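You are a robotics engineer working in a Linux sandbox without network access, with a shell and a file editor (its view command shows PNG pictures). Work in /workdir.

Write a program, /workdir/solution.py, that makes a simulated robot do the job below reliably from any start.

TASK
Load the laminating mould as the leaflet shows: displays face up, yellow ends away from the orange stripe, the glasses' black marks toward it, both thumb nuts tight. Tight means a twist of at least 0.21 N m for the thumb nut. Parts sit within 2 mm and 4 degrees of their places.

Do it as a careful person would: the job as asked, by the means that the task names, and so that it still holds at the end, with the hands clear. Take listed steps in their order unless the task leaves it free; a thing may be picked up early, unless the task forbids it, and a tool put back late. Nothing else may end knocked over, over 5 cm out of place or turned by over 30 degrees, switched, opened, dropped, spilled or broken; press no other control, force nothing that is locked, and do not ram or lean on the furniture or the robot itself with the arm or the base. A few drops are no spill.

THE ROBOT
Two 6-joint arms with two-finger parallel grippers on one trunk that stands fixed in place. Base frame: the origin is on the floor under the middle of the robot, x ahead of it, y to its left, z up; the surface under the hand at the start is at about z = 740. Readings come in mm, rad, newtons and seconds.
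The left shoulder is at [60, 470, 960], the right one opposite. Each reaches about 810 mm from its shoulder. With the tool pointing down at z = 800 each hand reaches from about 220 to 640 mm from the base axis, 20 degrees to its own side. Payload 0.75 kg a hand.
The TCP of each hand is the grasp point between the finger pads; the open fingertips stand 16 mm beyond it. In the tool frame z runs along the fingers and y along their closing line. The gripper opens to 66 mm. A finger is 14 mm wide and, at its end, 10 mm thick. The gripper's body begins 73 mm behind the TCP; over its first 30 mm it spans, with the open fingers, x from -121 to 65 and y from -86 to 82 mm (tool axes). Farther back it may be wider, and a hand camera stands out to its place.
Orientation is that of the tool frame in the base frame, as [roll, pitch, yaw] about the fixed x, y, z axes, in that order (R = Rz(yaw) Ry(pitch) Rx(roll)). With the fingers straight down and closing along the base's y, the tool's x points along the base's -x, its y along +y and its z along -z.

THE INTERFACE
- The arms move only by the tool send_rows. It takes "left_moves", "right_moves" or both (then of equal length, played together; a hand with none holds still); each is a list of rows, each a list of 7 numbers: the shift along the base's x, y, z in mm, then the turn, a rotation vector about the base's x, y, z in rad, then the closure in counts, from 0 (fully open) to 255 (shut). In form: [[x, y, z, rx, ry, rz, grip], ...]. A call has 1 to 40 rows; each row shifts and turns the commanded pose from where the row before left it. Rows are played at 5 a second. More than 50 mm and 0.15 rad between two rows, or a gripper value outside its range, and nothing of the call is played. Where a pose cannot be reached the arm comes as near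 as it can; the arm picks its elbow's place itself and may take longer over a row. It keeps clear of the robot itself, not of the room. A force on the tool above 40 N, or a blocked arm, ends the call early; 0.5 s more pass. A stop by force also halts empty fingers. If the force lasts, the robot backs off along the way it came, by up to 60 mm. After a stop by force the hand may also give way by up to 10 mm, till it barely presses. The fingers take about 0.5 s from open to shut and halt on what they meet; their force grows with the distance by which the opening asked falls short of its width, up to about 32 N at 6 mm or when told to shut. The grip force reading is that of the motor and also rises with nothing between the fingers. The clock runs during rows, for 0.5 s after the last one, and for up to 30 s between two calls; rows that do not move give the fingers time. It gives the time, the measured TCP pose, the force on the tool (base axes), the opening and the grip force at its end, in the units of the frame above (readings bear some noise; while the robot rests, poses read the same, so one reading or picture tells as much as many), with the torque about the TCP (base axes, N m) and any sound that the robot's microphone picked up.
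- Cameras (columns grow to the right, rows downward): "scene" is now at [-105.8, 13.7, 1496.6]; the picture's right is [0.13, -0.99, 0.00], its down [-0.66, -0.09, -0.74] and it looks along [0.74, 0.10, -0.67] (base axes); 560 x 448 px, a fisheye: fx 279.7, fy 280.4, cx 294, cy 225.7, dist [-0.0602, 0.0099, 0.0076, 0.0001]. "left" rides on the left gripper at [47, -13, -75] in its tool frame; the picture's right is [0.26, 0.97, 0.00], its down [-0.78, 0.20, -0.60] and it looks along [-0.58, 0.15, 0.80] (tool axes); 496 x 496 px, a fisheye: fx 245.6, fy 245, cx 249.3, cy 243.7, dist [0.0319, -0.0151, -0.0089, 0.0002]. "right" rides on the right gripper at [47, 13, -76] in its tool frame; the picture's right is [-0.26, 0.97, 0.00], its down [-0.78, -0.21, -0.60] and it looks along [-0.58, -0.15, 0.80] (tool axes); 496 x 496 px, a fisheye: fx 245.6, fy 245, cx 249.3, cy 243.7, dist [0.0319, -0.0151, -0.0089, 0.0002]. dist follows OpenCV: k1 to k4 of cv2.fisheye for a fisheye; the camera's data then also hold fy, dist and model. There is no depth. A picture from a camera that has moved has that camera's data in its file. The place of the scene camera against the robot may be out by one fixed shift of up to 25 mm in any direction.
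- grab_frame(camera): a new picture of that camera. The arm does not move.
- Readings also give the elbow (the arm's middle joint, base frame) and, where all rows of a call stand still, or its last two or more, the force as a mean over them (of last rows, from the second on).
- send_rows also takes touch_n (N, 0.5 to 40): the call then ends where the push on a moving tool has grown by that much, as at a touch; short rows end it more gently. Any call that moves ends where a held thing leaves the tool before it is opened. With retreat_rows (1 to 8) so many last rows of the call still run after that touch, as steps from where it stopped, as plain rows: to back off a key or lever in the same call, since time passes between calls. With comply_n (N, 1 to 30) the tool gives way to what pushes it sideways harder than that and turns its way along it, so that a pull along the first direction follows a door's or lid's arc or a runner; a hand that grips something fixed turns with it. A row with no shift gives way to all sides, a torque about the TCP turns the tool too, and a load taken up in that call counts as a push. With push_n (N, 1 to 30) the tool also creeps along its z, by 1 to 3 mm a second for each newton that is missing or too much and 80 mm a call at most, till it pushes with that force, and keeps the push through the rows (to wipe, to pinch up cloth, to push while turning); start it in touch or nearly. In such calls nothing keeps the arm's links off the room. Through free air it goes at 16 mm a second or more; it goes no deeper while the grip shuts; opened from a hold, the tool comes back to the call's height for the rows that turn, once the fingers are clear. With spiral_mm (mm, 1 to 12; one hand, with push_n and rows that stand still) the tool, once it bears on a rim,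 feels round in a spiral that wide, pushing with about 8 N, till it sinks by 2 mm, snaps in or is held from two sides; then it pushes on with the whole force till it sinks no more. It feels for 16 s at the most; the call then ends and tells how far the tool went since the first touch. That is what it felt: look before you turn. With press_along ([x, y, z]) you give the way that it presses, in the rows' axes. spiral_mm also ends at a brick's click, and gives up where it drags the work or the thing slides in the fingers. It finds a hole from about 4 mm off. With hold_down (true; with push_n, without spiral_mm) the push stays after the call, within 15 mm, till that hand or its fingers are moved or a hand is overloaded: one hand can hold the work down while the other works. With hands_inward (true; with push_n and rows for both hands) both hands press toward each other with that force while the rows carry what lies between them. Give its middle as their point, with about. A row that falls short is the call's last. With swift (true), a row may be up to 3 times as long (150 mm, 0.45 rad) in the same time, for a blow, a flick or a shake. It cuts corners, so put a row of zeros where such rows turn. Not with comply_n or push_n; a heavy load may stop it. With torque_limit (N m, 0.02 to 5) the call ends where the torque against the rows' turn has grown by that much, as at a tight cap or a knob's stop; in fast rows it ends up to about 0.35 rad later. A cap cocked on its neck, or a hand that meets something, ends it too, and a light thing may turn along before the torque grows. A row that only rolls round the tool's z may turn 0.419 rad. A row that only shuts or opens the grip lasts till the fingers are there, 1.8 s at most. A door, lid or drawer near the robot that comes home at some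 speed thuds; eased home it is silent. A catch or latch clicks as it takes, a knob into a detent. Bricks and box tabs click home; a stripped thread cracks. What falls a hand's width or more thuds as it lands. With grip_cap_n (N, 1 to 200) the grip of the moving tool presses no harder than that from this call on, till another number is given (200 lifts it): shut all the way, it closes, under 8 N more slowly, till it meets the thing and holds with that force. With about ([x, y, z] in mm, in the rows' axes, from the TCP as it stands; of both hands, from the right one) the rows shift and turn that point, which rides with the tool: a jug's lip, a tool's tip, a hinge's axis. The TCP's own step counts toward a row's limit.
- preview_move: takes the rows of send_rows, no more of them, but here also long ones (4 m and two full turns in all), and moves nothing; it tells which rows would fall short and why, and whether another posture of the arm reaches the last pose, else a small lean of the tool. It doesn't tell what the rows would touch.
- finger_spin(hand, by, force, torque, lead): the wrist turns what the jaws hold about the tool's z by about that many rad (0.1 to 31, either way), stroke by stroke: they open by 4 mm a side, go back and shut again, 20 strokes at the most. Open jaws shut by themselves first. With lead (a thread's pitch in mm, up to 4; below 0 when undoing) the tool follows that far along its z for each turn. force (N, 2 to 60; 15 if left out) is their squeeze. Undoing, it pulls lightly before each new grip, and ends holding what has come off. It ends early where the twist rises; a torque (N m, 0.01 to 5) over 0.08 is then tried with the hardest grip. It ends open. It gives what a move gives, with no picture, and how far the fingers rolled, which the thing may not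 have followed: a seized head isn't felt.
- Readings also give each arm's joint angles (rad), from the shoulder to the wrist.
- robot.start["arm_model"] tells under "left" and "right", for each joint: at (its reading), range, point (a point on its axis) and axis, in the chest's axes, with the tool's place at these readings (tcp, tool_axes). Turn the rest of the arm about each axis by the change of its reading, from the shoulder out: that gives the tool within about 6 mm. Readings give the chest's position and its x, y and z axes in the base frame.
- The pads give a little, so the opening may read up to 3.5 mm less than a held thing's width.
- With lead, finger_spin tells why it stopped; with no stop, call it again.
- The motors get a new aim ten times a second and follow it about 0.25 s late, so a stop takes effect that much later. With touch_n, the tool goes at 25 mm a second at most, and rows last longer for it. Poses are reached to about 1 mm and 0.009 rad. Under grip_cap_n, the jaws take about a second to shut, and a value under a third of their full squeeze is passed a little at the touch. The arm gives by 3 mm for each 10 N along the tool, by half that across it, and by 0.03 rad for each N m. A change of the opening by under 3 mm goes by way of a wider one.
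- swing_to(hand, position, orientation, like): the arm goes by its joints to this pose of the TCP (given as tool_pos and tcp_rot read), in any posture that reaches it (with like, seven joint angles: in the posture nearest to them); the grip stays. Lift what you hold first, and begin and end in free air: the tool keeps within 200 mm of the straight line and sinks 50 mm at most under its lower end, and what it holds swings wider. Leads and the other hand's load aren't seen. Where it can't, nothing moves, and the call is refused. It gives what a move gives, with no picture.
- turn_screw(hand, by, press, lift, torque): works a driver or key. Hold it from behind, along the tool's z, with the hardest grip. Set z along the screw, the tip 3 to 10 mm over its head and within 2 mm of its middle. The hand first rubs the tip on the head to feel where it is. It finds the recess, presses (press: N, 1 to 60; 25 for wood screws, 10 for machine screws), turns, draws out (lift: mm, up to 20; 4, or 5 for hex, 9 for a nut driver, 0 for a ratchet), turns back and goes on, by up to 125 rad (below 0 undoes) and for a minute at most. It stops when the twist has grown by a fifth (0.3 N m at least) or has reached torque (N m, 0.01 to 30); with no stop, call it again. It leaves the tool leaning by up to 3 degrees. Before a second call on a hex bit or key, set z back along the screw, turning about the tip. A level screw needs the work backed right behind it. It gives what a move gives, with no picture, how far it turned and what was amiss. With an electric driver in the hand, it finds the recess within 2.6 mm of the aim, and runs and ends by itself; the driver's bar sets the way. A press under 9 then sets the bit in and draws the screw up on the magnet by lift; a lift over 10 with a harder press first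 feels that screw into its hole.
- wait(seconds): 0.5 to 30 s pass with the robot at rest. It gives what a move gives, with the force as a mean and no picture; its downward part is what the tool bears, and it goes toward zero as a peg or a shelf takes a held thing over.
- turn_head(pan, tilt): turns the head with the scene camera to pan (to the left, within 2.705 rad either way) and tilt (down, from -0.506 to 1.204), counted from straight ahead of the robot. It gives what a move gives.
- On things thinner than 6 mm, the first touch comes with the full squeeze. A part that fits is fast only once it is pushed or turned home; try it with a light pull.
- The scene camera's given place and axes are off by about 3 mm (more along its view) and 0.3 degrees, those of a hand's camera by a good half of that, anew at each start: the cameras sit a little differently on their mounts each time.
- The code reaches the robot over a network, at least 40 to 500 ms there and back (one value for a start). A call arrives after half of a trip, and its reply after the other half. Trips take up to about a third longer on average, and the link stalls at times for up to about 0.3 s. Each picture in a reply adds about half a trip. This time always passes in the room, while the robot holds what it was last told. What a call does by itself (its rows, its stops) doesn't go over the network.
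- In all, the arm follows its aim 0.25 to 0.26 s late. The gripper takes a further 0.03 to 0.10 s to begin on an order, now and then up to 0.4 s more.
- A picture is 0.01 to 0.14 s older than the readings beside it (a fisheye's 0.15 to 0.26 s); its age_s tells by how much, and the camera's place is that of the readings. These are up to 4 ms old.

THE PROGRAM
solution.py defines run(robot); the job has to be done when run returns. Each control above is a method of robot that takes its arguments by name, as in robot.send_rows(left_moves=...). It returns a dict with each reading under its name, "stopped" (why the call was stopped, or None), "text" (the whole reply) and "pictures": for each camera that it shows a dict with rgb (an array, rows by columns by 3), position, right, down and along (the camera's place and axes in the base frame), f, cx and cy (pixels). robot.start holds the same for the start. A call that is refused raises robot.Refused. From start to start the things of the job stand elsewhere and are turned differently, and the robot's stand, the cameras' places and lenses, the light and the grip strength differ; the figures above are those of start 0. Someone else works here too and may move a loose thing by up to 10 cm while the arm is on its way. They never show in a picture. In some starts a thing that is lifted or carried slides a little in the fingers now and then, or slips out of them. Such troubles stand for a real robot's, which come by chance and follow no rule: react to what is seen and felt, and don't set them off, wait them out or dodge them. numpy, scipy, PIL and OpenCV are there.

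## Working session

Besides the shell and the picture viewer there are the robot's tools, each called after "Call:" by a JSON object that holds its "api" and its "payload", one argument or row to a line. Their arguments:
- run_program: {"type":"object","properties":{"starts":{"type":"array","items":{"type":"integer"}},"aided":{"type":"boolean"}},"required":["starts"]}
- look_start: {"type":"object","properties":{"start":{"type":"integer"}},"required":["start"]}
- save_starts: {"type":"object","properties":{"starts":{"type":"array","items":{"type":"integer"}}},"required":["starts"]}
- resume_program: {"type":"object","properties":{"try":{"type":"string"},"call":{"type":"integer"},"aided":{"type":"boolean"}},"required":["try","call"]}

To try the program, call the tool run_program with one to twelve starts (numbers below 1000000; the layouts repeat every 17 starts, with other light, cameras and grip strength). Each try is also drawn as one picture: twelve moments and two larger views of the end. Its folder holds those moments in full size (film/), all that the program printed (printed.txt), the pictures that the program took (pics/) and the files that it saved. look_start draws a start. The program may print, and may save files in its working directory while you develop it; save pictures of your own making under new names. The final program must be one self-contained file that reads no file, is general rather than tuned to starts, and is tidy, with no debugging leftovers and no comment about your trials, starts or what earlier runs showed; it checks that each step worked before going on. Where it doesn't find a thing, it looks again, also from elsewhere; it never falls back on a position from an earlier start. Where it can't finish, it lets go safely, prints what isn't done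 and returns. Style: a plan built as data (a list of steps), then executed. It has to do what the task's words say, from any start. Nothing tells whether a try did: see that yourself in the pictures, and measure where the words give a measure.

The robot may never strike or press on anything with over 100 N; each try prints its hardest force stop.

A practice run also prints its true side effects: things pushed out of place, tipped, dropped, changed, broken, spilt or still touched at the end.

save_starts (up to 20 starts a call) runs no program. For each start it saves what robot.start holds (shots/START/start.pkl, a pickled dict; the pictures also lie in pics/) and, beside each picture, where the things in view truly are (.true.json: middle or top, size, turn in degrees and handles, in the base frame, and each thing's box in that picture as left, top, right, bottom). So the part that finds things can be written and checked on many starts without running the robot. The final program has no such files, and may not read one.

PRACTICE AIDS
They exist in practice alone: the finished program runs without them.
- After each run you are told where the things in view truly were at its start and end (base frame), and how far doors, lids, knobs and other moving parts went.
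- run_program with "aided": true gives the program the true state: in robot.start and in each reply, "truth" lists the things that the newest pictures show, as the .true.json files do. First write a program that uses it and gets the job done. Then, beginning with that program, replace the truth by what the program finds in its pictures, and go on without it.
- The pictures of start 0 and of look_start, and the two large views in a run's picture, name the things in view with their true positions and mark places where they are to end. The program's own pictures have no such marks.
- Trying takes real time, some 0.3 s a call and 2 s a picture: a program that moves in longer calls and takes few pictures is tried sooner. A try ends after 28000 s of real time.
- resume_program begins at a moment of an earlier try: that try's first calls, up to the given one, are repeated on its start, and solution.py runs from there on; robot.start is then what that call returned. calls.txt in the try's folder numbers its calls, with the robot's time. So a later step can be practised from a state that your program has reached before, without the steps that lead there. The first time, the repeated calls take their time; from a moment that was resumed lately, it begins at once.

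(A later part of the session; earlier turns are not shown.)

```bash
cd /workdir && cat src/55_ground.py src/60_bench.py src/62_guess.py
```

```text
# ---------------------------------------------------------------- room to move

def along_edges(corners, step):
    """Points on the lines between all corners of a convex body, one for each cell of that size."""
    pairs = np.array(list(itertools.combinations(corners, 2)))
    t = np.linspace(0, 1, 2 + int(2 * norm(pairs[:, 0] - pairs[:, 1]).max() / step))[:, None]
    points = np.r_[corners, (pairs[:, :1] + t * (pairs[:, 1:] - pairs[:, :1])).reshape(-1, 3)]
    return points[np.unique(np.floor(points / step), axis=0, return_index=True)[1]]


@functools.cache
def skin(shape):
    """Points on the underside of a shape."""
    low, high = shape.corners.min(0), shape.corners.max(0)
    grid = lattice(*(np.linspace(a + 0.3, b - 0.3, int((b - a) / 6) + 2) for a, b in zip(low[:2], high[:2])), (0,))
    columns = grid[:, None] + np.outer(np.arange(0, high[2]), [0, 0, 1])
    inside = shape.depth(columns.reshape(-1, 3) + [0, 0, 0.05]).reshape(len(grid), -1) > 0
    return columns[np.arange(len(grid)), inside.argmax(1)][inside.any(1)]


def lattice(*axes):
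    return np.array(list(itertools.product(*axes)), float)


TIP = 16.5
FINGERTIP = lattice(np.linspace(-7, 7, 5), np.linspace(0, 10, 4), (TIP, 10, 3))
FINGER = np.vstack([along_edges(part, 8.0) for part in FINGER_PARTS])
FINGER = np.r_[FINGER[FINGER[:, 2] < 0], lattice((-7, 0, 7), (0, 5, 10), (-4, -11))]
BODY = lattice(np.linspace(-121, 65, 12), np.linspace(-86, 86, 11), (-73, -103))


SHEET_FACE = lattice(np.linspace(-28.7, 28.7, 29), np.linspace(-62.7, 62.7, 41), (0,))
SHEET_FACE = SHEET_FACE[norm(np.maximum(np.abs(SHEET_FACE[:, :2]) - [22.6, 56.6], 0)) < 6.4]


def both_fingers(points, gap):
    return np.r_[on_finger(points, 1, gap), on_finger(points, -1, gap)]


def near_trunk(tools):
    """Whether the hand comes so near to the robot's body that the arm may stop short."""
    return tools[..., 0, :] @ [-30, 0, -80, 1] < 262


class Ground:
    """A map of the things' heights, one cell to a millimetre."""

    CORNER, SIZE = np.array([50, -850]), (900, 1700)

    def __init__(self, things, floor=TABLE):
        self.maps = {0: np.full(self.SIZE, floor, np.float32)}
        for thing in things:
            self.paint(thing.shape, thing.T)

    def paint(self, shape, T):
        for solid in shape.solids:
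            corners = apply(T, solid.points)[:, :2] - self.CORNER
            low, high = np.maximum(corners.min(0).astype(int), 0), np.minimum(corners.max(0).astype(int) + 2, self.SIZE)
            if (high <= low).any():
                continue
            inside = np.zeros(high - low, np.uint8)
            cv2.fillConvexPoly(inside, cv2.convexHull(np.rint((corners - low)[:, ::-1]).astype(np.int32)), 1)
            i, j = np.nonzero(inside)
            planes = solid.planes * [1, 1, 1, -1] @ inv(T)
            planes = planes[planes[:, 2] > 0.3]
            z = (-(np.c_[i, j] + low + self.CORNER) @ planes[:, :2].T - planes[:, 3]) / planes[:, 2]
            np.maximum.at(self.maps[0], (i + low[0], j + low[1]), z.min(1, initial=apply(T, solid.points)[:, 2].max()))

    def height(self, points, grow=0):
        """The greatest height within grow mm of each point."""
        if grow not in self.maps:
            self.maps[grow] = cv2.dilate(self.maps[0], cv2.getStructuringElement(cv2.MORPH_ELLIPSE, (2 * grow + 1,) * 2))
        i, j = (np.clip(points[..., k] + (0.5 - self.CORNER[k]), 0, self.SIZE[k] - 1).astype(np.int32) for k in (0, 1))
        return self.maps[grow][i, j]

    def over(self, T, points, grow):
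        """For each pose, how high the points that ride on it stay over the ground."""
        T = T.astype(np.float32)
        placed = points.astype(np.float32) @ np.swapaxes(T[..., :3, :3], -1, -2) + T[..., None, :3, 3]
        return (placed[..., 2] - self.height(placed, grow)).min(-1)

    def over_hand(self, T, gap, grow=2):
        """The same for the hand without its fingertips."""
        return np.minimum(self.over(T, both_fingers(FINGER, gap), grow + 1), self.over(T, BODY, 12) - 4)

    def over_all(self, T, gap, load=None, grow=12):
        points = both_fingers(FINGERTIP, gap)
        if load is not None:
            points = np.r_[points, load]
        return np.minimum(self.over(T, points, grow), self.over_hand(T, gap, grow - 1))

    def resting(self, T, stiffness):
        """The pose near T in which a sheet lies on the ground; stiffness keeps its tilt near that of T."""
        points = apply(T, SHEET_FACE)
        rises = np.float32(np.c_[self.height(points) - T[2, 3], T[:2, 3] - points[:, :2]])
        start = slope = -T[:2, 2] / T[2, 2]
        for step in (0.025, 0.006, 0.0015):
            slopes = slope + step * lattice(range(-4, 5), range(-4, 5))
            heights = (np.float32(np.c_[np.ones(len(slopes)), slopes]) @ rises.T).max(1)
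            best = (heights + stiffness * norm(slopes - start) ** 2).argmin()
            slope = slopes[best]
        return pose(rot(np.cross(T[:3, 2], unit(np.r_[-slope, 1]))) @ T[:3, :3], T[:3, 3] + [0, 0, heights[best]])

# ---------------------------------------------------------------- the bench: arms, things, looking and travelling

def sight_noise(T):
    """What a picture cannot be trusted with, for a thing at T in the camera's frame."""
    way, far = unit(inv(T)[:3, 3]), norm(T[:3, 3])
    noise = spread(0.05 + 0.0012 * far, 0.15)
    noise[:3, :3] += np.outer(way, way) * (0.004 * far) ** 2
    return noise


class Bench:
    """What the robot knows of its table, and its ways of looking and of getting about."""

    def __init__(self, robot):
        self.robot, self.belief = robot, Belief()
        self.arms = [Arm(robot, hand, self.belief) for hand in HANDS]
        self.head = Head(robot, self.belief)
        self.things, self.mould, self.top = [], None, None
        self.task = None        # the thing that is being loaded, and its place
        self.random = np.random.default_rng(0)

    def add(self, kind, T, cov):
        self.things.append(Thing(self.belief, kind, T, cov))
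        return self.things[-1]

    def forget(self, thing):
        self.things.remove(thing)
        self.uncover(thing)

    def neighbours(self, thing, within=150):
        return [t for t in self.all(GUIDE, NUT, *SHEETS) if t is not thing and t.carrier is None and norm(t.T[:2, 3] - thing.T[:2, 3]) < within]

    def uncover(self, sheet):
        """Takes note that a sheet no longer lies on others."""
        for thing in self.things:
            thing.under = [other for other in thing.under if other is not sheet]

    def all(self, *kinds):
        return [thing for thing in self.things if thing.kind in kinds]

    def ground(self, *without, floor=TABLE):
        return Ground([t for t in self.things if t not in without and t.carrier not in self.arms], floor)

    def covers(self, sheet):
        """The sheets that lie on one, and those on them."""
        found = list(sheet.under)
        for cover in found:
            found += [other for other in cover.under if other not in found and other is not sheet]
        return found

    def lay(self, sheet):
        """Takes in that a loose sheet rests on what is under it, if that agrees with what was seen."""
        above = [other for other in self.all(*SHEETS) if other.carrier is None and sheet not in other.under and other is not sheet]
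        T = self.ground(sheet, *above).resting(sheet.T, 400)
        noise = spread([30, 30, 0.7], [1.0, 0.6, 30])
        d, cov = between(sheet.T, T), self.belief.relative(self.belief.base, sheet.frame)[2]
        note('  lay', sheet.kind.name, d[2:5] * [1, 57, 57], d @ np.linalg.solve(cov + noise, d))
        if d @ np.linalg.solve(cov + noise, d) < 25:
            self.belief.measure(self.belief.base, sheet.frame, T, noise)

    def blockers(self, view, T, shape, but=None, through=()):
        """What may hide a shape at T in the camera's frame. Things in through do so even from just behind it."""
        camera, centre = inv(view.camera()[0]), apply(T, shape.centre)
        found = []
        for thing in self.things:
            place = camera @ thing.T
            other = apply(place, thing.shape.centre)
            apart = np.arccos(np.clip(unit(centre) @ unit(other), -1, 1))
            if thing is not but and apart < 1.2 * (shape.radius / norm(centre) + thing.shape.radius / norm(other)):
                found.append((thing.shape, place, *((2.0, 0.2) if thing in through else (-0.2, 0))))
        return found

    def sight(self, view, thing, least=0.5):
        """Fits a thing to a picture and, if the fit is good, learns from it. Gives the fit and whether it was good."""
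        T, _, cov = self.belief.relative(view.camera, thing.frame)
        noise = sight_noise(T) + spread(3, 1) * (thing.kind is BOARD)
        blockers = self.blockers(view, T, thing.shape, thing, thing.under)
        found = fit(view, thing.shape, T, cov + noise, blockers)
        good = bool(found) and found.share > least and found.support > 60 and found.cost < 45
        if found:
            note('  fit', thing.kind.name, 'share', found.share, 'sup', int(found.support), 'cost', found.cost, between(T, found.T) * [1, 1, 1, 57, 57, 57], '' if good else 'BAD')
        if good:
            self.belief.learn(view.camera, thing.frame, found.T, found.info, noise)
        if good and thing.kind.mark:
            thing.ends = 0.7 * thing.ends + facing(view, thing.kind, found.T, blockers)
            if thing.ends < -0.5 and thing.kind in SHEETS:
                thing.turn(HALF_TURN)
                thing.ends *= -1
        return found, good

    def way(self, arm, goal, margin):
        """Postures that lead to a goal, no higher than it takes to pass over everything by the margin."""
        path = arm.q + (goal - arm.q) * np.linspace(0, 1, 60)[:, None]
        tools = arm.pose_at(path)
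        room = self.ground(floor=TABLE + 20 * (np.ptp(tools[:, :2, 3], axis=0).max() > 60)).over_all(tools, arm.gap, arm.load_points())
        run = np.r_[0, np.cumsum(norm(np.diff(tools[:, :3, 3], axis=0)) + 100 * norm(np.diff(tools[:, :3, :3], axis=0)).max(1))]
        wanted = np.minimum(margin, np.maximum(np.minimum(room[0] + 0.7 * run, room[-1] + 0.7 * (run[-1] - run)), 8))
        lift = np.maximum(np.maximum(wanted - room, 0) - 0.5 * np.abs(run[:, None] - run), 0).max(1)
        tools = np.concatenate([shift(z=h) @ T[None] for T, h in [(tools[0], lift[0] / 2), *zip(tools, lift), (tools[-1], lift[-1] / 2)]])
        return np.vstack([arm.solve(tools), goal])

    def travel(self, arm, goal):
        """Moves to a posture, by a higher way if it is stopped. The other arm makes way first."""
        for other in self.arms:
            if other is not arm and goal is not arm.parked and np.abs(other.q - other.parked).max() > 0.1:
                self.travel(other, other.parked)
        for margin in (30, 90):
            if arm.follow(self.way(arm, goal, margin), 30 if arm.load else 45) or norm((arm.T - arm.pose_at(goal))[:3, 3]) < 15:
                return
        raise Trouble(f"the {arm.hand} arm does not get through")

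    def overview(self, pan, tilt):
        """A picture of the head's camera, with the arms out of its way."""
        for arm in self.arms:
            if np.abs(arm.q - arm.parked).max() > 0.1:
                self.travel(arm, arm.parked)
        return self.head.picture(pan, tilt)

    def outlooks(self, arm, centres, near, far, count=3000):
        """Random postures from which the hand's camera has one of the points in the free part of its picture."""
        draw, centres = self.random.uniform, self.random.choice(centres, count)
        heading = np.arctan2(*(centres - arm.linkage.shoulder).T[1::-1]) + draw(-1.2, 1.2, count)
        R = turns(2, heading) @ turns(1, draw(-0.9, 0.3, count)) @ DOWN @ turns(2, draw(-np.pi, np.pi, count))
        ways = unit(np.c_[draw(-0.5, 0.35, count), draw(-0.4, 0.4, count), np.ones(count)])
        offsets = arm.eye[:3, 3] + ways * draw(near, far, count)[:, None]
        q = arm.solve(poses(R, centres - np.einsum("nij,nj->ni", R, offsets)))
        q = q[(arm.linkage.room(q) > 0.02) & ~near_trunk(arm.linkage.tool(q))]
        return q[self.ground().over_all(arm.pose_at(q), arm.gap, arm.load_points()) > 25]

    def prospects(self, arm, q, points):
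        """For each posture and point: whether the picture would show it, how steeply and from how far."""
        cameras = arm.pose_at(q) @ arm.eye
        sights = points - cameras[:, None, :3, 3]
        return arm.lens.shows(arm.lens.project(sights @ cameras[:, :3, :3])), -unit(sights)[..., 2], norm(sights)

    def view_of(self, arm, points, near, far, earlier=()):
        """Takes a picture of the points from a posture that is not far away and differs from the earlier ones."""
        q = self.outlooks(arm, points.mean(0)[None], near, far)
        if not len(q):
            raise Trouble("no place to look from")
        shown, steep, distance = self.prospects(arm, q, points)
        score = (shown * steep * np.sqrt(near / distance)).mean(1) - 0.03 * norm((q - arm.q) * [2, 2, 2, 1, 1, 0.6])
        for other in earlier:
            score -= 0.4 * np.exp(-norm((q - other) * [2, 2, 2, 1.5, 1.5, 0.7]) ** 2)
        self.travel(arm, q[score.argmax()])
        return arm.picture()

    def survey(self, low, high):
        """Takes pictures with the hands' cameras, till they show each place between two corners twice."""
        cells = lattice(np.arange(low[0], high[0], 25), np.arange(low[1], high[1], 25), (TABLE + 10,))
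        cells = cells[Ground(self.all(BOARD)).height(cells, 12) <= TABLE]
        wanting, views = np.full(len(cells), 2.0), []
        for arm in sorted(self.arms, key=lambda a: -norm(a.q - a.parked)):
            side = cells[:, 1] * np.sign(arm.linkage.shoulder[1]) > -30
            if not side.any():
                continue
            q = self.outlooks(arm, cells[side], 220, 330)
            shown, steep, distance = self.prospects(arm, q, cells)
            worth = shown * np.clip((steep - 0.6) / 0.2, 0, 1) * np.clip((420 - distance) / 120, 0, 1)
            chosen = []
            while len(chosen) < 9:
                gain = np.minimum(worth, wanting)[:, side].sum(1)
                if gain.max() < 6:
                    break
                chosen.append(q[gain.argmax()])
                wanting = np.maximum(wanting - worth[gain.argmax()], 0)
                worth[norm(q - chosen[-1]) < 0.4] = 0
            while chosen:
                self.travel(arm, chosen.pop(np.argmin([norm(goal - arm.q) for goal in chosen])))
                views.append(arm.picture())
                self.sight(views[-1], self.mould)
        return views

# ---------------------------------------------------------------- telling from several pictures what lies where

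def lying(kind, mm, degrees):
    """Covariance of a thing that lies at an uncertain place: sheets may lie on others, the rest stands on the table."""
    z, tilt = (6, 5) if kind in SHEETS else (0.2, 0.02)
    return spread([mm, mm, z], [tilt, tilt, degrees])


def askew(kind, A, B):
    """How far (mm) the outline of a thing moves between two poses, whichever way round it lies."""
    d = between(A, B)
    period = kind.turned[1] - kind.turned[0] if kind is not BOARD else 2 * np.pi
    turn = (yaw_of(B) - yaw_of(A) + period / 2) % period - period / 2
    return norm(d[:2]) + abs(turn) * min(kind.shape.radius, 70)


def rivals(kind):
    """The kinds whose edges may be taken for those of this one."""
    return SHEETS if kind in SHEETS else (kind,)


def best_views(views, points):
    worth = np.array([view.worth(points).mean() for view in views])
    return [views[i] for i in np.argsort(-worth)[:4] if worth[i] > 0.3 * worth.max()]


class Guess:
    """A place where a thing may lie, and how well the pictures bear that out."""

    def __init__(self, kind, T, views):
        self.kind, self.T, self.score = kind, T, 0.0
        self.views = best_views(views, apply(T, kind.shape.points[::len(kind.shape.points) // 40]))

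    def weigh(self, bench):
        results = [self.tried(bench, self.T)]
        if self.kind.mark and 0.35 < results[0][0] < 0.7:
            results.append(self.tried(bench, self.T @ HALF_TURN))
        self.score, self.T = max(results, key=lambda result: result[0])

    def tried(self, bench, place):
        kind, cov = self.kind, lying(self.kind, 5, 5)
        found = expected = ends = 0.0
        for view in self.views:
            T = inv(view.camera()[0]) @ place
            noise = sight_noise(T) + spread(0.7, 0.2)
            blockers = bench.blockers(view, T, kind.shape, through=bench.all(*rivals(kind)))
            f = fit(view, kind.shape, T, cov + noise, blockers)
            if f is None:
                continue
            found, expected = found + f.support, expected + f.length
            if f.share > 0.4 and f.support > 40:
                place = place @ nudge(cov @ np.linalg.solve(cov + noise, between(T, f.T)))
                cov = cov - cov @ np.linalg.solve(np.eye(6) + f.info @ (cov + noise), f.info) @ cov
                ends += facing(view, kind, f.T, blockers) if kind.mark else 0
            elif found < 0.3 * expected > 60:
                break
        return found / (expected + 90), place @ HALF_TURN if ends < 0 else place


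def guesses(bench, views, kind, low, high):
    """The likeliest places for things of a kind, weighed."""
    places, found, known = [], [], [thing for thing in bench.things if thing.kind is not REST]
    for score, T in sorted((c for view in views for c in candidates(view, kind, low, high, known)), key=lambda c: -c[0]):
        same = next((place for place in places if askew(kind, place[1], T) < 10), None)
        if same:
            same[0] += 0.3 * max(score - 0.33, 0)
        else:
            places.append([score, T])
    for _, T in sorted(places, key=lambda place: -place[0]):
        if len(found) < 2 * kind.count + 4 + 10 * bool(bench.all(*rivals(kind))) and all(askew(kind, guess.T, T) > (22 if guess.score > 0.5 else 10) for guess in found):
            found.append(Guess(kind, T, views))
            found[-1].weigh(bench)
    return found


def within(sheet, points, margin):
    """Which points lie over or under a sheet, grown by the margin."""
    return (np.abs(apply(inv(sheet.T), points)[:, :2]) < SHEET.max(0) + margin).all(1)


def overlapping(bench, sheet):
    """The other loose sheets that lie on a sheet or under it."""
    others = [other for other in bench.all(*SHEETS) if sheet.kind in SHEETS and other is not sheet and other.carrier is None]
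    return [other for other in others if within(other, apply(sheet.T, sheet.shape.points), -0.5).any()]


def crossing(bench, views, sheet, other):
    """How plainly the edges of a sheet show where they cross another; below 0 if they do not."""
    inside = within(other, apply(sheet.T, sheet.shape.points), -2)
    verdict = 0.0
    for view in best_views(views, apply(sheet.T, sheet.shape.points[inside])) if inside.any() else ():
        T = inv(view.camera()[0]) @ sheet.T
        found = refine(view, sheet.shape, T, T, spread(1.0, 0.3), bench.blockers(view, T, sheet.shape, sheet, [other, *sheet.under]))
        thirds = [b for b in bench.blockers(view, T, sheet.shape, sheet, sheet.under) if norm(b[1] - inv(view.camera()[0]) @ other.T).max() > 1e-6]
        e = Edges(view, sheet.shape, found.T if found else T, thirds)
        if inside[e.index].any():
            contrast = e.find(view, 1.5)[1]
            verdict += ((contrast ** 2 / (contrast ** 2 + 14.0 ** 2) - 0.4) * e.weight)[inside[e.index]].sum()
    return verdict


def stack(bench, views, sheet):
    """Tells for each sheet that overlaps this one which of the two lies on top."""
    for other in overlapping(bench, sheet):
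        points = apply(sheet.T, sheet.shape.points)
        higher = apply(inv(other.T), points[within(other, points, 0)])[:, 2].mean() - (sheet.kind.height + other.kind.height) / 2
        a, b = crossing(bench, views, sheet, other), crossing(bench, views, other, sheet)
        note('stack', sheet.kind.name, sheet.T[:2, 3].round(), other.kind.name, other.T[:2, 3].round(), a, b, higher)
        upper, lower = (sheet, other) if a - b + 4 * higher > 0 else (other, sheet)
        upper.under = [thing for thing in upper.under if thing is not lower]
        lower.under = [thing for thing in lower.under if thing is not upper] + [upper]


def discover(bench, views, kinds, low=LOW, high=HIGH):
    """Adds the things of these kinds that the pictures show and that are not yet known, the clearest first."""
    def wanted(kind):
        return len(bench.all(kind)) < kind.count

    open_guesses = [guess for kind in kinds if wanted(kind) for guess in guesses(bench, views, kind, low, high)]
    added = []
    while open_guesses:
        best = max(open_guesses, key=lambda guess: guess.score)
        note('best', best.kind.name, best.score, best.T[:3, 3], np.array([g.score for g in open_guesses if g.kind is best.kind]))
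        if best.score < (0.57 if best.kind in SHEETS else 0.52 if added else 0.48):
            break
        T = best.T if best.kind in SHEETS else flat(*best.T[:2, 3], TABLE, yaw_of(best.T))
        thing = bench.add(best.kind, T, lying(best.kind, 3, 2))
        thing.under = overlapping(bench, thing)
        for view in best.views:
            bench.sight(view, thing, 0.4)
        stack(bench, views, thing)
        added.append(thing)
        open_guesses = [guess for guess in open_guesses if guess is not best and wanted(guess.kind)]
        for guess in open_guesses:
            if norm(guess.T[:2, 3] - best.T[:2, 3]) < guess.kind.shape.radius + best.kind.shape.radius:
                guess.weigh(bench)
    return added + discover(bench, views, kinds, low, high) if added else []
```

```bash
cd /workdir && cat src/65_stock.py src/70_holds.py src/72_routes.py src/74_shoves.py
```

```text
# ---------------------------------------------------------------- taking stock of the table

def find_mould(bench):
    """Finds the mould with the head's camera, and gives that picture."""
    for pan, tilt in ((0, 0.8), (0.35, 0.85), (-0.35, 0.85), (0, 1.05), (0, 0.55)):
        view = bench.overview(pan, tilt)
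        camera, wide = view.camera()[0], spread([6, 6, 1], [0.2, 0.2, 3])
        fits = [fit(view, MOULD.shape, inv(camera) @ T, wide) for _, T in candidates(view, MOULD, LOW, HIGH, [])]
        fits = [f for f in fits if f and f.share > 0.47 and f.support > 100]
        if fits:
            T = max(fits, key=lambda f: f.share * f.support ** 0.5).T
            T = camera @ T @ (HALF_TURN if facing(view, MOULD, T) < 0 else np.eye(4))
            bench.mould = bench.mould or bench.add(MOULD, T, spread(1, 1))
            bench.mould.put(flat(*T[:2, 3], TABLE, yaw_of(T)), [20, 20, 0.1], [0.03, 0.03, 2])
            bench.sight(view, bench.mould, 0.45)
            return view
    raise Trouble("the mould is not to be seen")


def calibrate(bench, arm):
    """Shows the mould to a hand's camera from several sides, which tells the errors of the arm."""
    postures, good = [], 0
    while good < 5:
        if len(postures) - good in (3, 6):
            find_mould(bench)
        if len(postures) - good > 8:
            raise Trouble(f"the {arm.hand} hand's camera does not find the mould")
        points = apply(bench.mould.T, lattice((-110, -40, 40, 110), (-75, 0, 75), (DECK,)))
        view = bench.view_of(arm, points, *((170, 290) if good else (260, 330)), postures)
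        postures.append(arm.q)
        good += bench.sight(view, bench.mould)[1]


class TableTop:
    """Where the head's camera shows the table to be bare but for the things of the job."""

    CELL = 4.0

    def __init__(self, view, things):
        plan = view.from_above(LOW, HIGH, TABLE, self.CELL)
        taken = view.shadows([thing for thing in things if thing.kind is not BOARD], LOW, plan.clear.shape, TABLE, self.CELL)
        beside = ~taken & (cv2.dilate(taken.astype(np.uint8), np.ones((15, 15), np.uint8)) > 0)
        colour = np.log(plan.smooth + 8)
        colour -= np.median(colour[beside], 0)
        light = colour.mean(2)
        bare = (norm(colour - light[..., None]) < 0.07) & (np.abs(light) < 0.25) & (plan.clear > 0)
        among = cv2.fillConvexPoly(np.zeros_like(plan.clear), cv2.convexHull(cv2.findNonZero(np.uint8(taken))), 1)
        mask = cv2.morphologyEx(np.uint8(bare | taken), cv2.MORPH_CLOSE, np.ones((2, 2), np.uint8))
        self.mask = cv2.erode(mask, np.ones((5, 5), np.uint8), borderValue=0) & cv2.dilate(among, np.ones((7, 7), np.uint8)) > 0

    def bare(self, points):
        j, i = (np.clip((points[..., k] - LOW[k]) / self.CELL + 0.5, 0, self.mask.shape[1 - k] - 1).astype(int) for k in (0, 1))
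        return self.mask[i, j]


def take_stock(bench):
    """Finds all the things of the job, and learns the arms' errors on the way."""
    overview = find_mould(bench)
    for arm in bench.arms:
        calibrate(bench, arm)
    boards = discover(bench, [overview], [BOARD], *BACK)
    views = bench.survey(LOW, HIGH)
    for board in boards:
        bench.forget(board)
    discover(bench, [overview] + views, [BOARD], *BACK)
    discover(bench, [overview] + views, [PLATE])
    discover(bench, views, SHEETS)
    discover(bench, [overview] + views, [REST, GUIDE, NUT])
    for sheet in sorted(bench.all(*SHEETS), key=lambda sheet: -len(bench.covers(sheet))):
        sheet.loosen([0, 0, 2], [1.5, 1.5, 0])
        bench.lay(sheet)
    bench.top = TableTop(overview, bench.things)

# ---------------------------------------------------------------- ways to hold a thing

@dataclass
class Grip:
    """How a kind of thing is held."""
    width: float            # between the fingers
    force: float            # N
    press: float            # how much deeper than its hold the hand is sent
    release: float          # the opening at which it is let go
    drop: float             # how high over its place in the mould it is let go, to slide home on the pins or guides
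    aside: float = 1.7      # how far to the side of that it may then be,
    above: float = 4.5      # and how far above


GRIPS = {GUIDE: Grip(14.2, 20, 0, 22, 10, 1.9), PLATE: Grip(19.4, 40, 0, 34, 1, 3.4, 6.5), NUT: Grip(30, 15, 0, OPEN, 0, 3.4, 2.0),
         PAD: Grip(58, 10, 2.5, OPEN, 8), DISPLAY: Grip(58, 10, 2.5, OPEN, 5), GLASS: Grip(58, 10, 2.5, OPEN, 3.5)}
LEANS = (0, -0.15, 0.15, -0.3, 0.3, -0.45, 0.45, -0.6, -0.74, -0.87)


def tool_at(point, spin, lean):
    """The tool's pose with its fingertips' lowest edge at a point. Without spin the fingers close along y;
    they lean about that line, below 0 with the camera's side down."""
    R = turns(2, spin) @ turns(1, lean) @ DOWN
    return pose(R, np.array(point) - R @ [-7 * np.sign(lean), 0, TIP])


class Holds:
    """Poses of the tool in a thing's frame, before and after the jaws have turned the thing straight;
    the opening at which they come down, what they hold between them, and how risky each is."""

    def __init__(self, before, after, gap, width, risk):
        self.before, self.after, self.gap, self.width, self.risk = (np.array(a) for a in (before, after, gap, width, risk))

    def __getitem__(self, i):
        return Holds(self.before[i], self.after[i], self.gap[i], self.width[i], self.risk[i])


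@functools.cache
def holds(kind, plain=False):
    """The ways to hold a kind of thing; the plain ones are those for a thing that lies clear of others."""
    found = []

    def offer(point, spins, gap, risk, skew=0.0, roll=0.0, width=GRIPS[kind].width):
        for spin, lean in itertools.product(spins, LEANS) if risk <= (0 if plain else 3.5) else ():
            after = pose(turns(1, roll), (0, 0, -29 * abs(roll))) @ tool_at(point, spin, lean)
            before = shift(*point) @ flat(0, 0, 0, skew) @ inv(shift(*point)) @ after
            droop = abs(lean) * norm(np.array(point[:2])) / 15 * (kind in SHEETS)
            found.append((before, after, gap, width, risk + 1.6 * lean ** 2 + droop))

    along, across = (0, np.pi), (np.pi / 2, -np.pi / 2)
    if kind in SHEETS:
        for y, skew, roll in itertools.product((0, -10, 10, -20, 20, -32, 32), (0, -0.11, 0.11, -0.22, 0.22), (0, -0.06, 0.06, -0.12, 0.12)):
            offer((0, y, 0), across, OPEN, (y / 25) ** 2 + 40 * skew ** 2 + 80 * roll ** 2, skew, roll)
    elif kind is GUIDE:
        for x, z, gap, skew in itertools.product((0, -9, 9), (8, 12), (34, 24), (0, -0.3, 0.3, -0.6, 0.6)):
            if gap > 30 or not skew:
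                offer((x, 0, z), along, gap + 15 * abs(skew), abs(x) / 25 + (z - 8) / 8 + (34 - gap) / 25 + 3 * skew ** 2, skew)
    elif kind is PLATE:
        offer((0, 0, 17), across, 40, 0)
        offer((0, 0, 19), along, OPEN, 2.0, width=63.6)
    else:
        for gap in (46, 38):
            offer((0, 0, 6), np.arange(12) * np.pi / 6, gap, (46 - gap) / 25)
    return Holds(*zip(*found))


def reach(arm, tools, lift=28):
    """How risky it is to work at each pose of the tool: endless if it, or the place above it, is at the arm's limits."""
    outward = 4 * unit((tools[..., :3, 3] - arm.linkage.shoulder) * [1, 1, 0])
    low, high = (arm.solve(poses(tools[..., :3, :3], tools[..., :3, 3] + outward + [0, 0, up])) for up in (-3, lift))
    room = np.minimum(arm.linkage.room(low), arm.linkage.room(high))
    risk = 0.6 * np.exp(-np.maximum(room, 0) / 0.06) + 2.5 * near_trunk(tools)
    return np.where((room > 0) & (np.abs(high - low).max(-1) < 0.5), risk, np.inf)


class Surroundings:
    """What stands about a thing that is to be taken or put down."""

    def __init__(self, bench, thing, *without):
        others = [other for other in bench.things if other not in (thing, *without) and other.carrier not in bench.arms]
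        self.thing, self.ground = thing, Ground(others)
        self.loose = Ground([other for other in others if other.kind not in (REST, MOULD) and other.carrier is None], 0)

    def risk(self, arm, tools, gap, width):
        """How risky it is for the fingers to come down, or to open, at each pose of the tool."""
        risk = reach(arm, tools)
        gap, width = np.broadcast_to(gap, risk.shape), np.broadcast_to(width, risk.shape)
        for opening, held in set(zip(gap[risk < np.inf], width[risk < np.inf])):
            chosen = (risk < np.inf) & (gap == opening) & (width == held)
            risk[chosen] += self.crowding(tools[chosen], opening, held)
        return risk

    def crowding(self, tools, gap, width):
        kind = self.thing.kind
        tips = np.r_[both_fingers(FINGERTIP, gap), both_fingers(FINGERTIP, width)]
        near, wide = (self.ground.over(tools, tips, grow) for grow in (1, 3))
        hand = self.ground.over_hand(tools, gap) - GRIPS[kind].press
        risk = np.where(hand > 0, 0.5 * np.exp(-np.maximum(hand, 0) / 4), np.inf)
        if kind not in SHEETS:
            return np.where(near > -1, risk + 0.8 * (wide < 0) + 0.8 * (near < 0), np.inf)
        bite = kind.height + np.minimum(self.ground.over(tools, both_fingers(FINGERTIP, width + 1), 1), near + 1.5)
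        risk += np.interp(bite, (0, 1, 3), (3, 0.5, 0)) + 1.0 * (kind.height + wide < -1.5)
        return np.where(bite > -0.2, risk + 2.0 * (self.loose.over(tools, tips, 2) < GRIPS[kind].press + 0.5), np.inf)

# ---------------------------------------------------------------- routes: which hand, which hold, and which stops on the way

STOP_RISK = 2.0


def free_spots(bench, around, count=350):
    """Poses in which the thing would stand firmly and clear of others: on the table, the sheet rest or the press plate."""
    kind, draw = around.thing.kind, bench.random.uniform
    places = np.c_[draw(LOW, HIGH, (6000, 2)), np.zeros(6000)]
    places = places[bench.top.bare(places) & (around.loose.height(places, 18) == 0)]
    spots, under = poses(turns(2, draw(-np.pi, np.pi, len(places))), places), skin(kind.shape)
    points = np.float32(under @ np.swapaxes(spots[:, :3, :3], 1, 2) + places[:, None])
    spots[:, 2, 3] = z = (around.ground.height(points, 3) - under[:, 2]).max(1)
    touching = around.ground.height(points) - under[:, 2] > z[:, None] - 0.7
    firm = np.ones(len(spots), bool)
    for way in disc(0, 0, 1, 8):
        extent = under[:, :2] @ way
        firm &= np.where(touching, extent, 0).max(1) >= min(11, 0.9 * extent[under[:, 2] == 0].max())
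    off_mould = Ground([bench.mould], 0).height(points, 12).max(1) == 0
    on_plate = (kind is NUT) & (np.abs(z - TABLE - 41) < 5)
    clear = bench.top.bare(points).all(1) & (around.loose.height(points, 18).max(1) == 0) & (off_mould | on_plate)
    return spots[firm & clear][:count]


def spots_across(bench, around):
    """Poses in which a sheet would lie across both bays of the mould, where both hands get at it."""
    offered = lattice((-6, 0, 6), (-0.3, -0.15, 0, 0.15, 0.3), (-np.pi / 2, np.pi / 2))
    return np.array([around.ground.resting(bench.mould.T @ flat(0, y, BED, skew + way), 25) for y, skew, way in offered])


@dataclass
class Leg:
    """One carry: the hand, its hold, and where it puts the thing."""
    risk: float
    thing: Thing
    arm: Arm
    hold: Holds
    to: np.ndarray
    final: bool


class Routes:
    """The ways in which a thing can get to a goal, with up to two stops at which the hold or the hand is changed."""

    def __init__(self, bench, thing, *without):
        self.bench, self.thing, self.kind = bench, thing, thing.kind
        self.around = Surroundings(bench, thing, *without)
        self.plain = holds(self.kind, True)

    def spots(self):
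        spots = free_spots(self.bench, self.around)
        return np.r_[spots, spots_across(self.bench, self.around)] if self.kind in SHEETS else spots

    def at_spots(self):
        return {arm: self.setting(arm, self.spots, self.plain) for arm in self.bench.arms}

    def setting(self, arm, places, held):
        """The risk of putting the thing down, for each place and each hold."""
        gap = np.minimum(GRIPS[self.kind].release - GRIPS[self.kind].width + held.width, OPEN)
        return self.around.risk(arm, places[:, None] @ held.after, gap, held.width)

    def finishing(self, arm, goals, held):
        """The same for the goals, where the hand should be upright: for a nut it has to be."""
        lean = np.arccos(np.clip(-held.after[:, 2, 2], -1, 1))
        risk = self.setting(arm, shift(z=GRIPS[self.kind].drop) @ goals, held) + 2.5 * lean ** 2
        return np.where((lean > 0.12) & (self.kind is NUT), np.inf, risk)

    def remaining(self, goals):
        """For each spot, the risk of getting from it to a goal."""
        left = np.full(len(self.spots), np.inf)
        for _ in range(2):
            ways = []
            for arm, at in self.at_spots.items():
                onward = np.minimum(self.finishing(arm, goals, self.plain).min(0), (at + left[:, None]).min(0, initial=np.inf))
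                ways.append((at + self.plain.risk + onward).min(1))
            left = STOP_RISK + np.minimum(*ways)
        return left

    def takings(self, arm):
        """The better holds in which a hand can take the thing where it lies, each with its whole risk."""
        offered = holds(self.kind)
        risk = offered.risk + self.around.risk(arm, self.thing.T @ offered.before, offered.gap, offered.width)
        risk += self.thing.misses * self.bench.random.uniform(0.5, 1.5, len(risk))
        order = np.argsort(risk)[:np.isfinite(risk).sum()]
        order = order[np.sort(np.unique(offered.after[order, :3, :3].round(3).reshape(len(order), 9), axis=0, return_index=True)[1])]
        found = offered[order]
        found.risk = risk[order]
        return found

    def safest(self, arm, held, places, onward, final):
        risk = held.risk + onward + norm(places[:, None, :2, 3] - self.thing.T[:2, 3]) / 1500
        place, hold = np.unravel_index(risk.argmin(), risk.shape)
        return Leg(risk.min(), self.thing, arm, held[hold], places[place], final)

    def best(self, goals, aside=False):
        """The first leg of the best route, or None. With aside it ends at a stop, wherever the goals are."""
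        carrier, legs = self.thing.carrier, []
        if carrier in self.bench.arms:
            held = inv(self.thing.local)
            held[2, 3] -= min(apply(held, both_fingers(FINGERTIP, carrier.gap))[:, 2].min(), 0)
            choices = {carrier: Holds([held], [held], [OPEN], [carrier.hold.width], [0.0])}
        else:
            choices = {arm: self.takings(arm) for arm in self.bench.arms}
        choices = {arm: held for arm, held in choices.items() if len(held.risk)}
        for arm, held in choices.items() if not aside else ():
            legs.append(self.safest(arm, held, goals, self.finishing(arm, goals, held), True))
        least = min((held.risk.min() for held in choices.values()), default=np.inf)
        if min((leg.risk for leg in legs), default=np.inf) > least + STOP_RISK + 0.5 and len(self.spots):
            left = np.minimum(self.remaining(goals), 50 if aside or carrier in self.bench.arms else np.inf)
            left[aside & (norm(self.spots[:, :2, 3] - self.bench.mould.T[:2, 3]) < 80)] = np.inf
            for arm, held in choices.items():
                legs.append(self.safest(arm, held, self.spots, self.setting(arm, shift(z=2) @ self.spots, held) + left[:, None], False))
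        return min((leg for leg in legs if leg.risk < np.inf), key=lambda leg: leg.risk, default=None)

# ---------------------------------------------------------------- drawing a sheet to where it can be taken

@dataclass
class Shove:
    """Both fingertips press on a sheet and draw it along. The poses are given in the sheet's frame at the start."""
    risk: float
    thing: Thing
    arm: Arm
    gap: float
    tools: np.ndarray
    to: np.ndarray


def slid(T, x, y, yaw):
    return pose(turns(2, yaw) @ T[:3, :3], T[:3, 3] + [x, y, 0])


def sliding(ground, start, move):
    """The poses through which a sheet goes when it is drawn along, or None if it would run into something."""
    steps = int((norm(move[:2]) + 60 * abs(move[2])) / 4) + 1
    path = [start]
    for _ in range(steps):
        T = slid(path[-1], *move / steps)
        rim = apply(T, GLASS.shape.points[~GLASS.shape.marked] * [1, 1, 0])
        before = path[-1][2, 3] - (rim[:, :2] - path[-1][:2, 3]) @ path[-1][:2, 2] / path[-1][2, 2]
        if (ground.height(rim, 1) > np.maximum(rim[:, 2], before) + 1.3).any():
            return None
        path.append(ground.resting(T, 25))


def pressings(around, arm, path):
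    """The ways in which a hand can press on a sheet all along its path: (risk, gap, the tool's poses)."""
    for spin in np.arange(24) * np.pi / 12:
        across = (path @ flat(0, 0, 0, spin))[:, :3, 1]
        level = unit(np.cross(across, [0, 0, 1]))
        frames = poses(np.stack([level, across, np.cross(level, across)], 2), (path @ [0, 0, around.thing.kind.height, 1])[:, :3])
        gap = min(OPEN, 2 * (20 / max(abs(np.sin(spin)), 0.1) - 10))
        for lean in (0.3, -0.3, 0.45, -0.45, -0.6, -0.74, -0.87):
            tools = frames @ tool_at((0, 0, 0), 0, lean)
            risk = reach(arm, tools).max()
            if risk < np.inf and around.ground.over_hand(tools, gap).min() > 5:
                yield risk + lean ** 2 + (OPEN - gap) / 40, gap, tools


def best_shove(bench, sheet):
    """The safest way to draw a sheet to a place where a hand can take it, or None."""
    routes, start = Routes(bench, sheet), sheet.T
    around, plain = routes.around, routes.plain

    def taking(places):
        return np.min([(routes.setting(arm, places, plain) + plain.risk).min(1) for arm in bench.arms], 0)

    moves = bench.random.uniform(-1, 1, (3000, 3)) * [140, 140, 0.9] * bench.random.uniform(0.3, 1, (3000, 1))
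    moves = moves[(norm(moves[:, :2]) > 70 * np.abs(moves[:, 2])) & (norm(moves[:, :2]) > 12)]
    moves = moves[np.argsort(norm(moves[:, :2]) + 60 * np.abs(moves[:, 2]))]
    ends = np.array([flat(*start[:2, 3] + move[:2], start[2, 3], yaw_of(start) + move[2]) for move in moves])
    within_reach = np.min([reach(arm, ends[:, None] @ plain.after).min(1) for arm in bench.arms], 0) < np.inf
    found, rim = [], at_height(SHEET, 0)
    for move, end in zip(moves[within_reach], ends[within_reach]):
        if len(found) < 40 and bench.top.bare(apply(end, rim)).all() and (path := sliding(around.ground, start, move)) is not None:
            risk = np.minimum(taking(path[[-1, len(path) * 3 // 4]]), [np.inf, 6]) @ [0.7, 0.3]
            crossed = (around.loose.height(apply(end, SHEET_FACE), 3) > 0).mean()
            if risk < np.inf:
                found.append((risk + len(path) / 16 + 4 * crossed, path))
    shoves = []
    for risk, path in sorted(found, key=lambda f: f[0])[:5]:
        for arm in bench.arms:
            shoves += [Shove(1.5 + sheet.shoves + risk + more, sheet, arm, gap, inv(start) @ tools, inv(start) @ path[-1])
                       for more, gap, tools in pressings(around, arm, path)]
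    return min(shoves, key=lambda shove: shove.risk, default=None)


def next_move(bench, thing, goals, aside=False):
    """What to do next to get a thing to a goal: carry it, draw it along, or carry a neighbour out of the way."""
    leg = Routes(bench, thing).best(goals(thing), aside)
    if thing.carrier in bench.arms or leg and leg.hold.risk < 3:
        return leg
    moves = [(leg.hold.risk, leg)] if leg else []
    if thing.kind in SHEETS and (shove := best_shove(bench, thing)):
        moves.append((shove.risk, shove))
    for other in bench.neighbours(thing):
        if not other.under:
            then = Routes(bench, thing, other).best(goals(thing), aside)
            first = then and then.hold.risk < 3 and Routes(bench, other).best(goals(other), True)
            if first:
                moves.append((then.hold.risk + first.hold.risk + STOP_RISK, first))
    return min(moves, key=lambda move: move[0], default=(0, None))[1]
```

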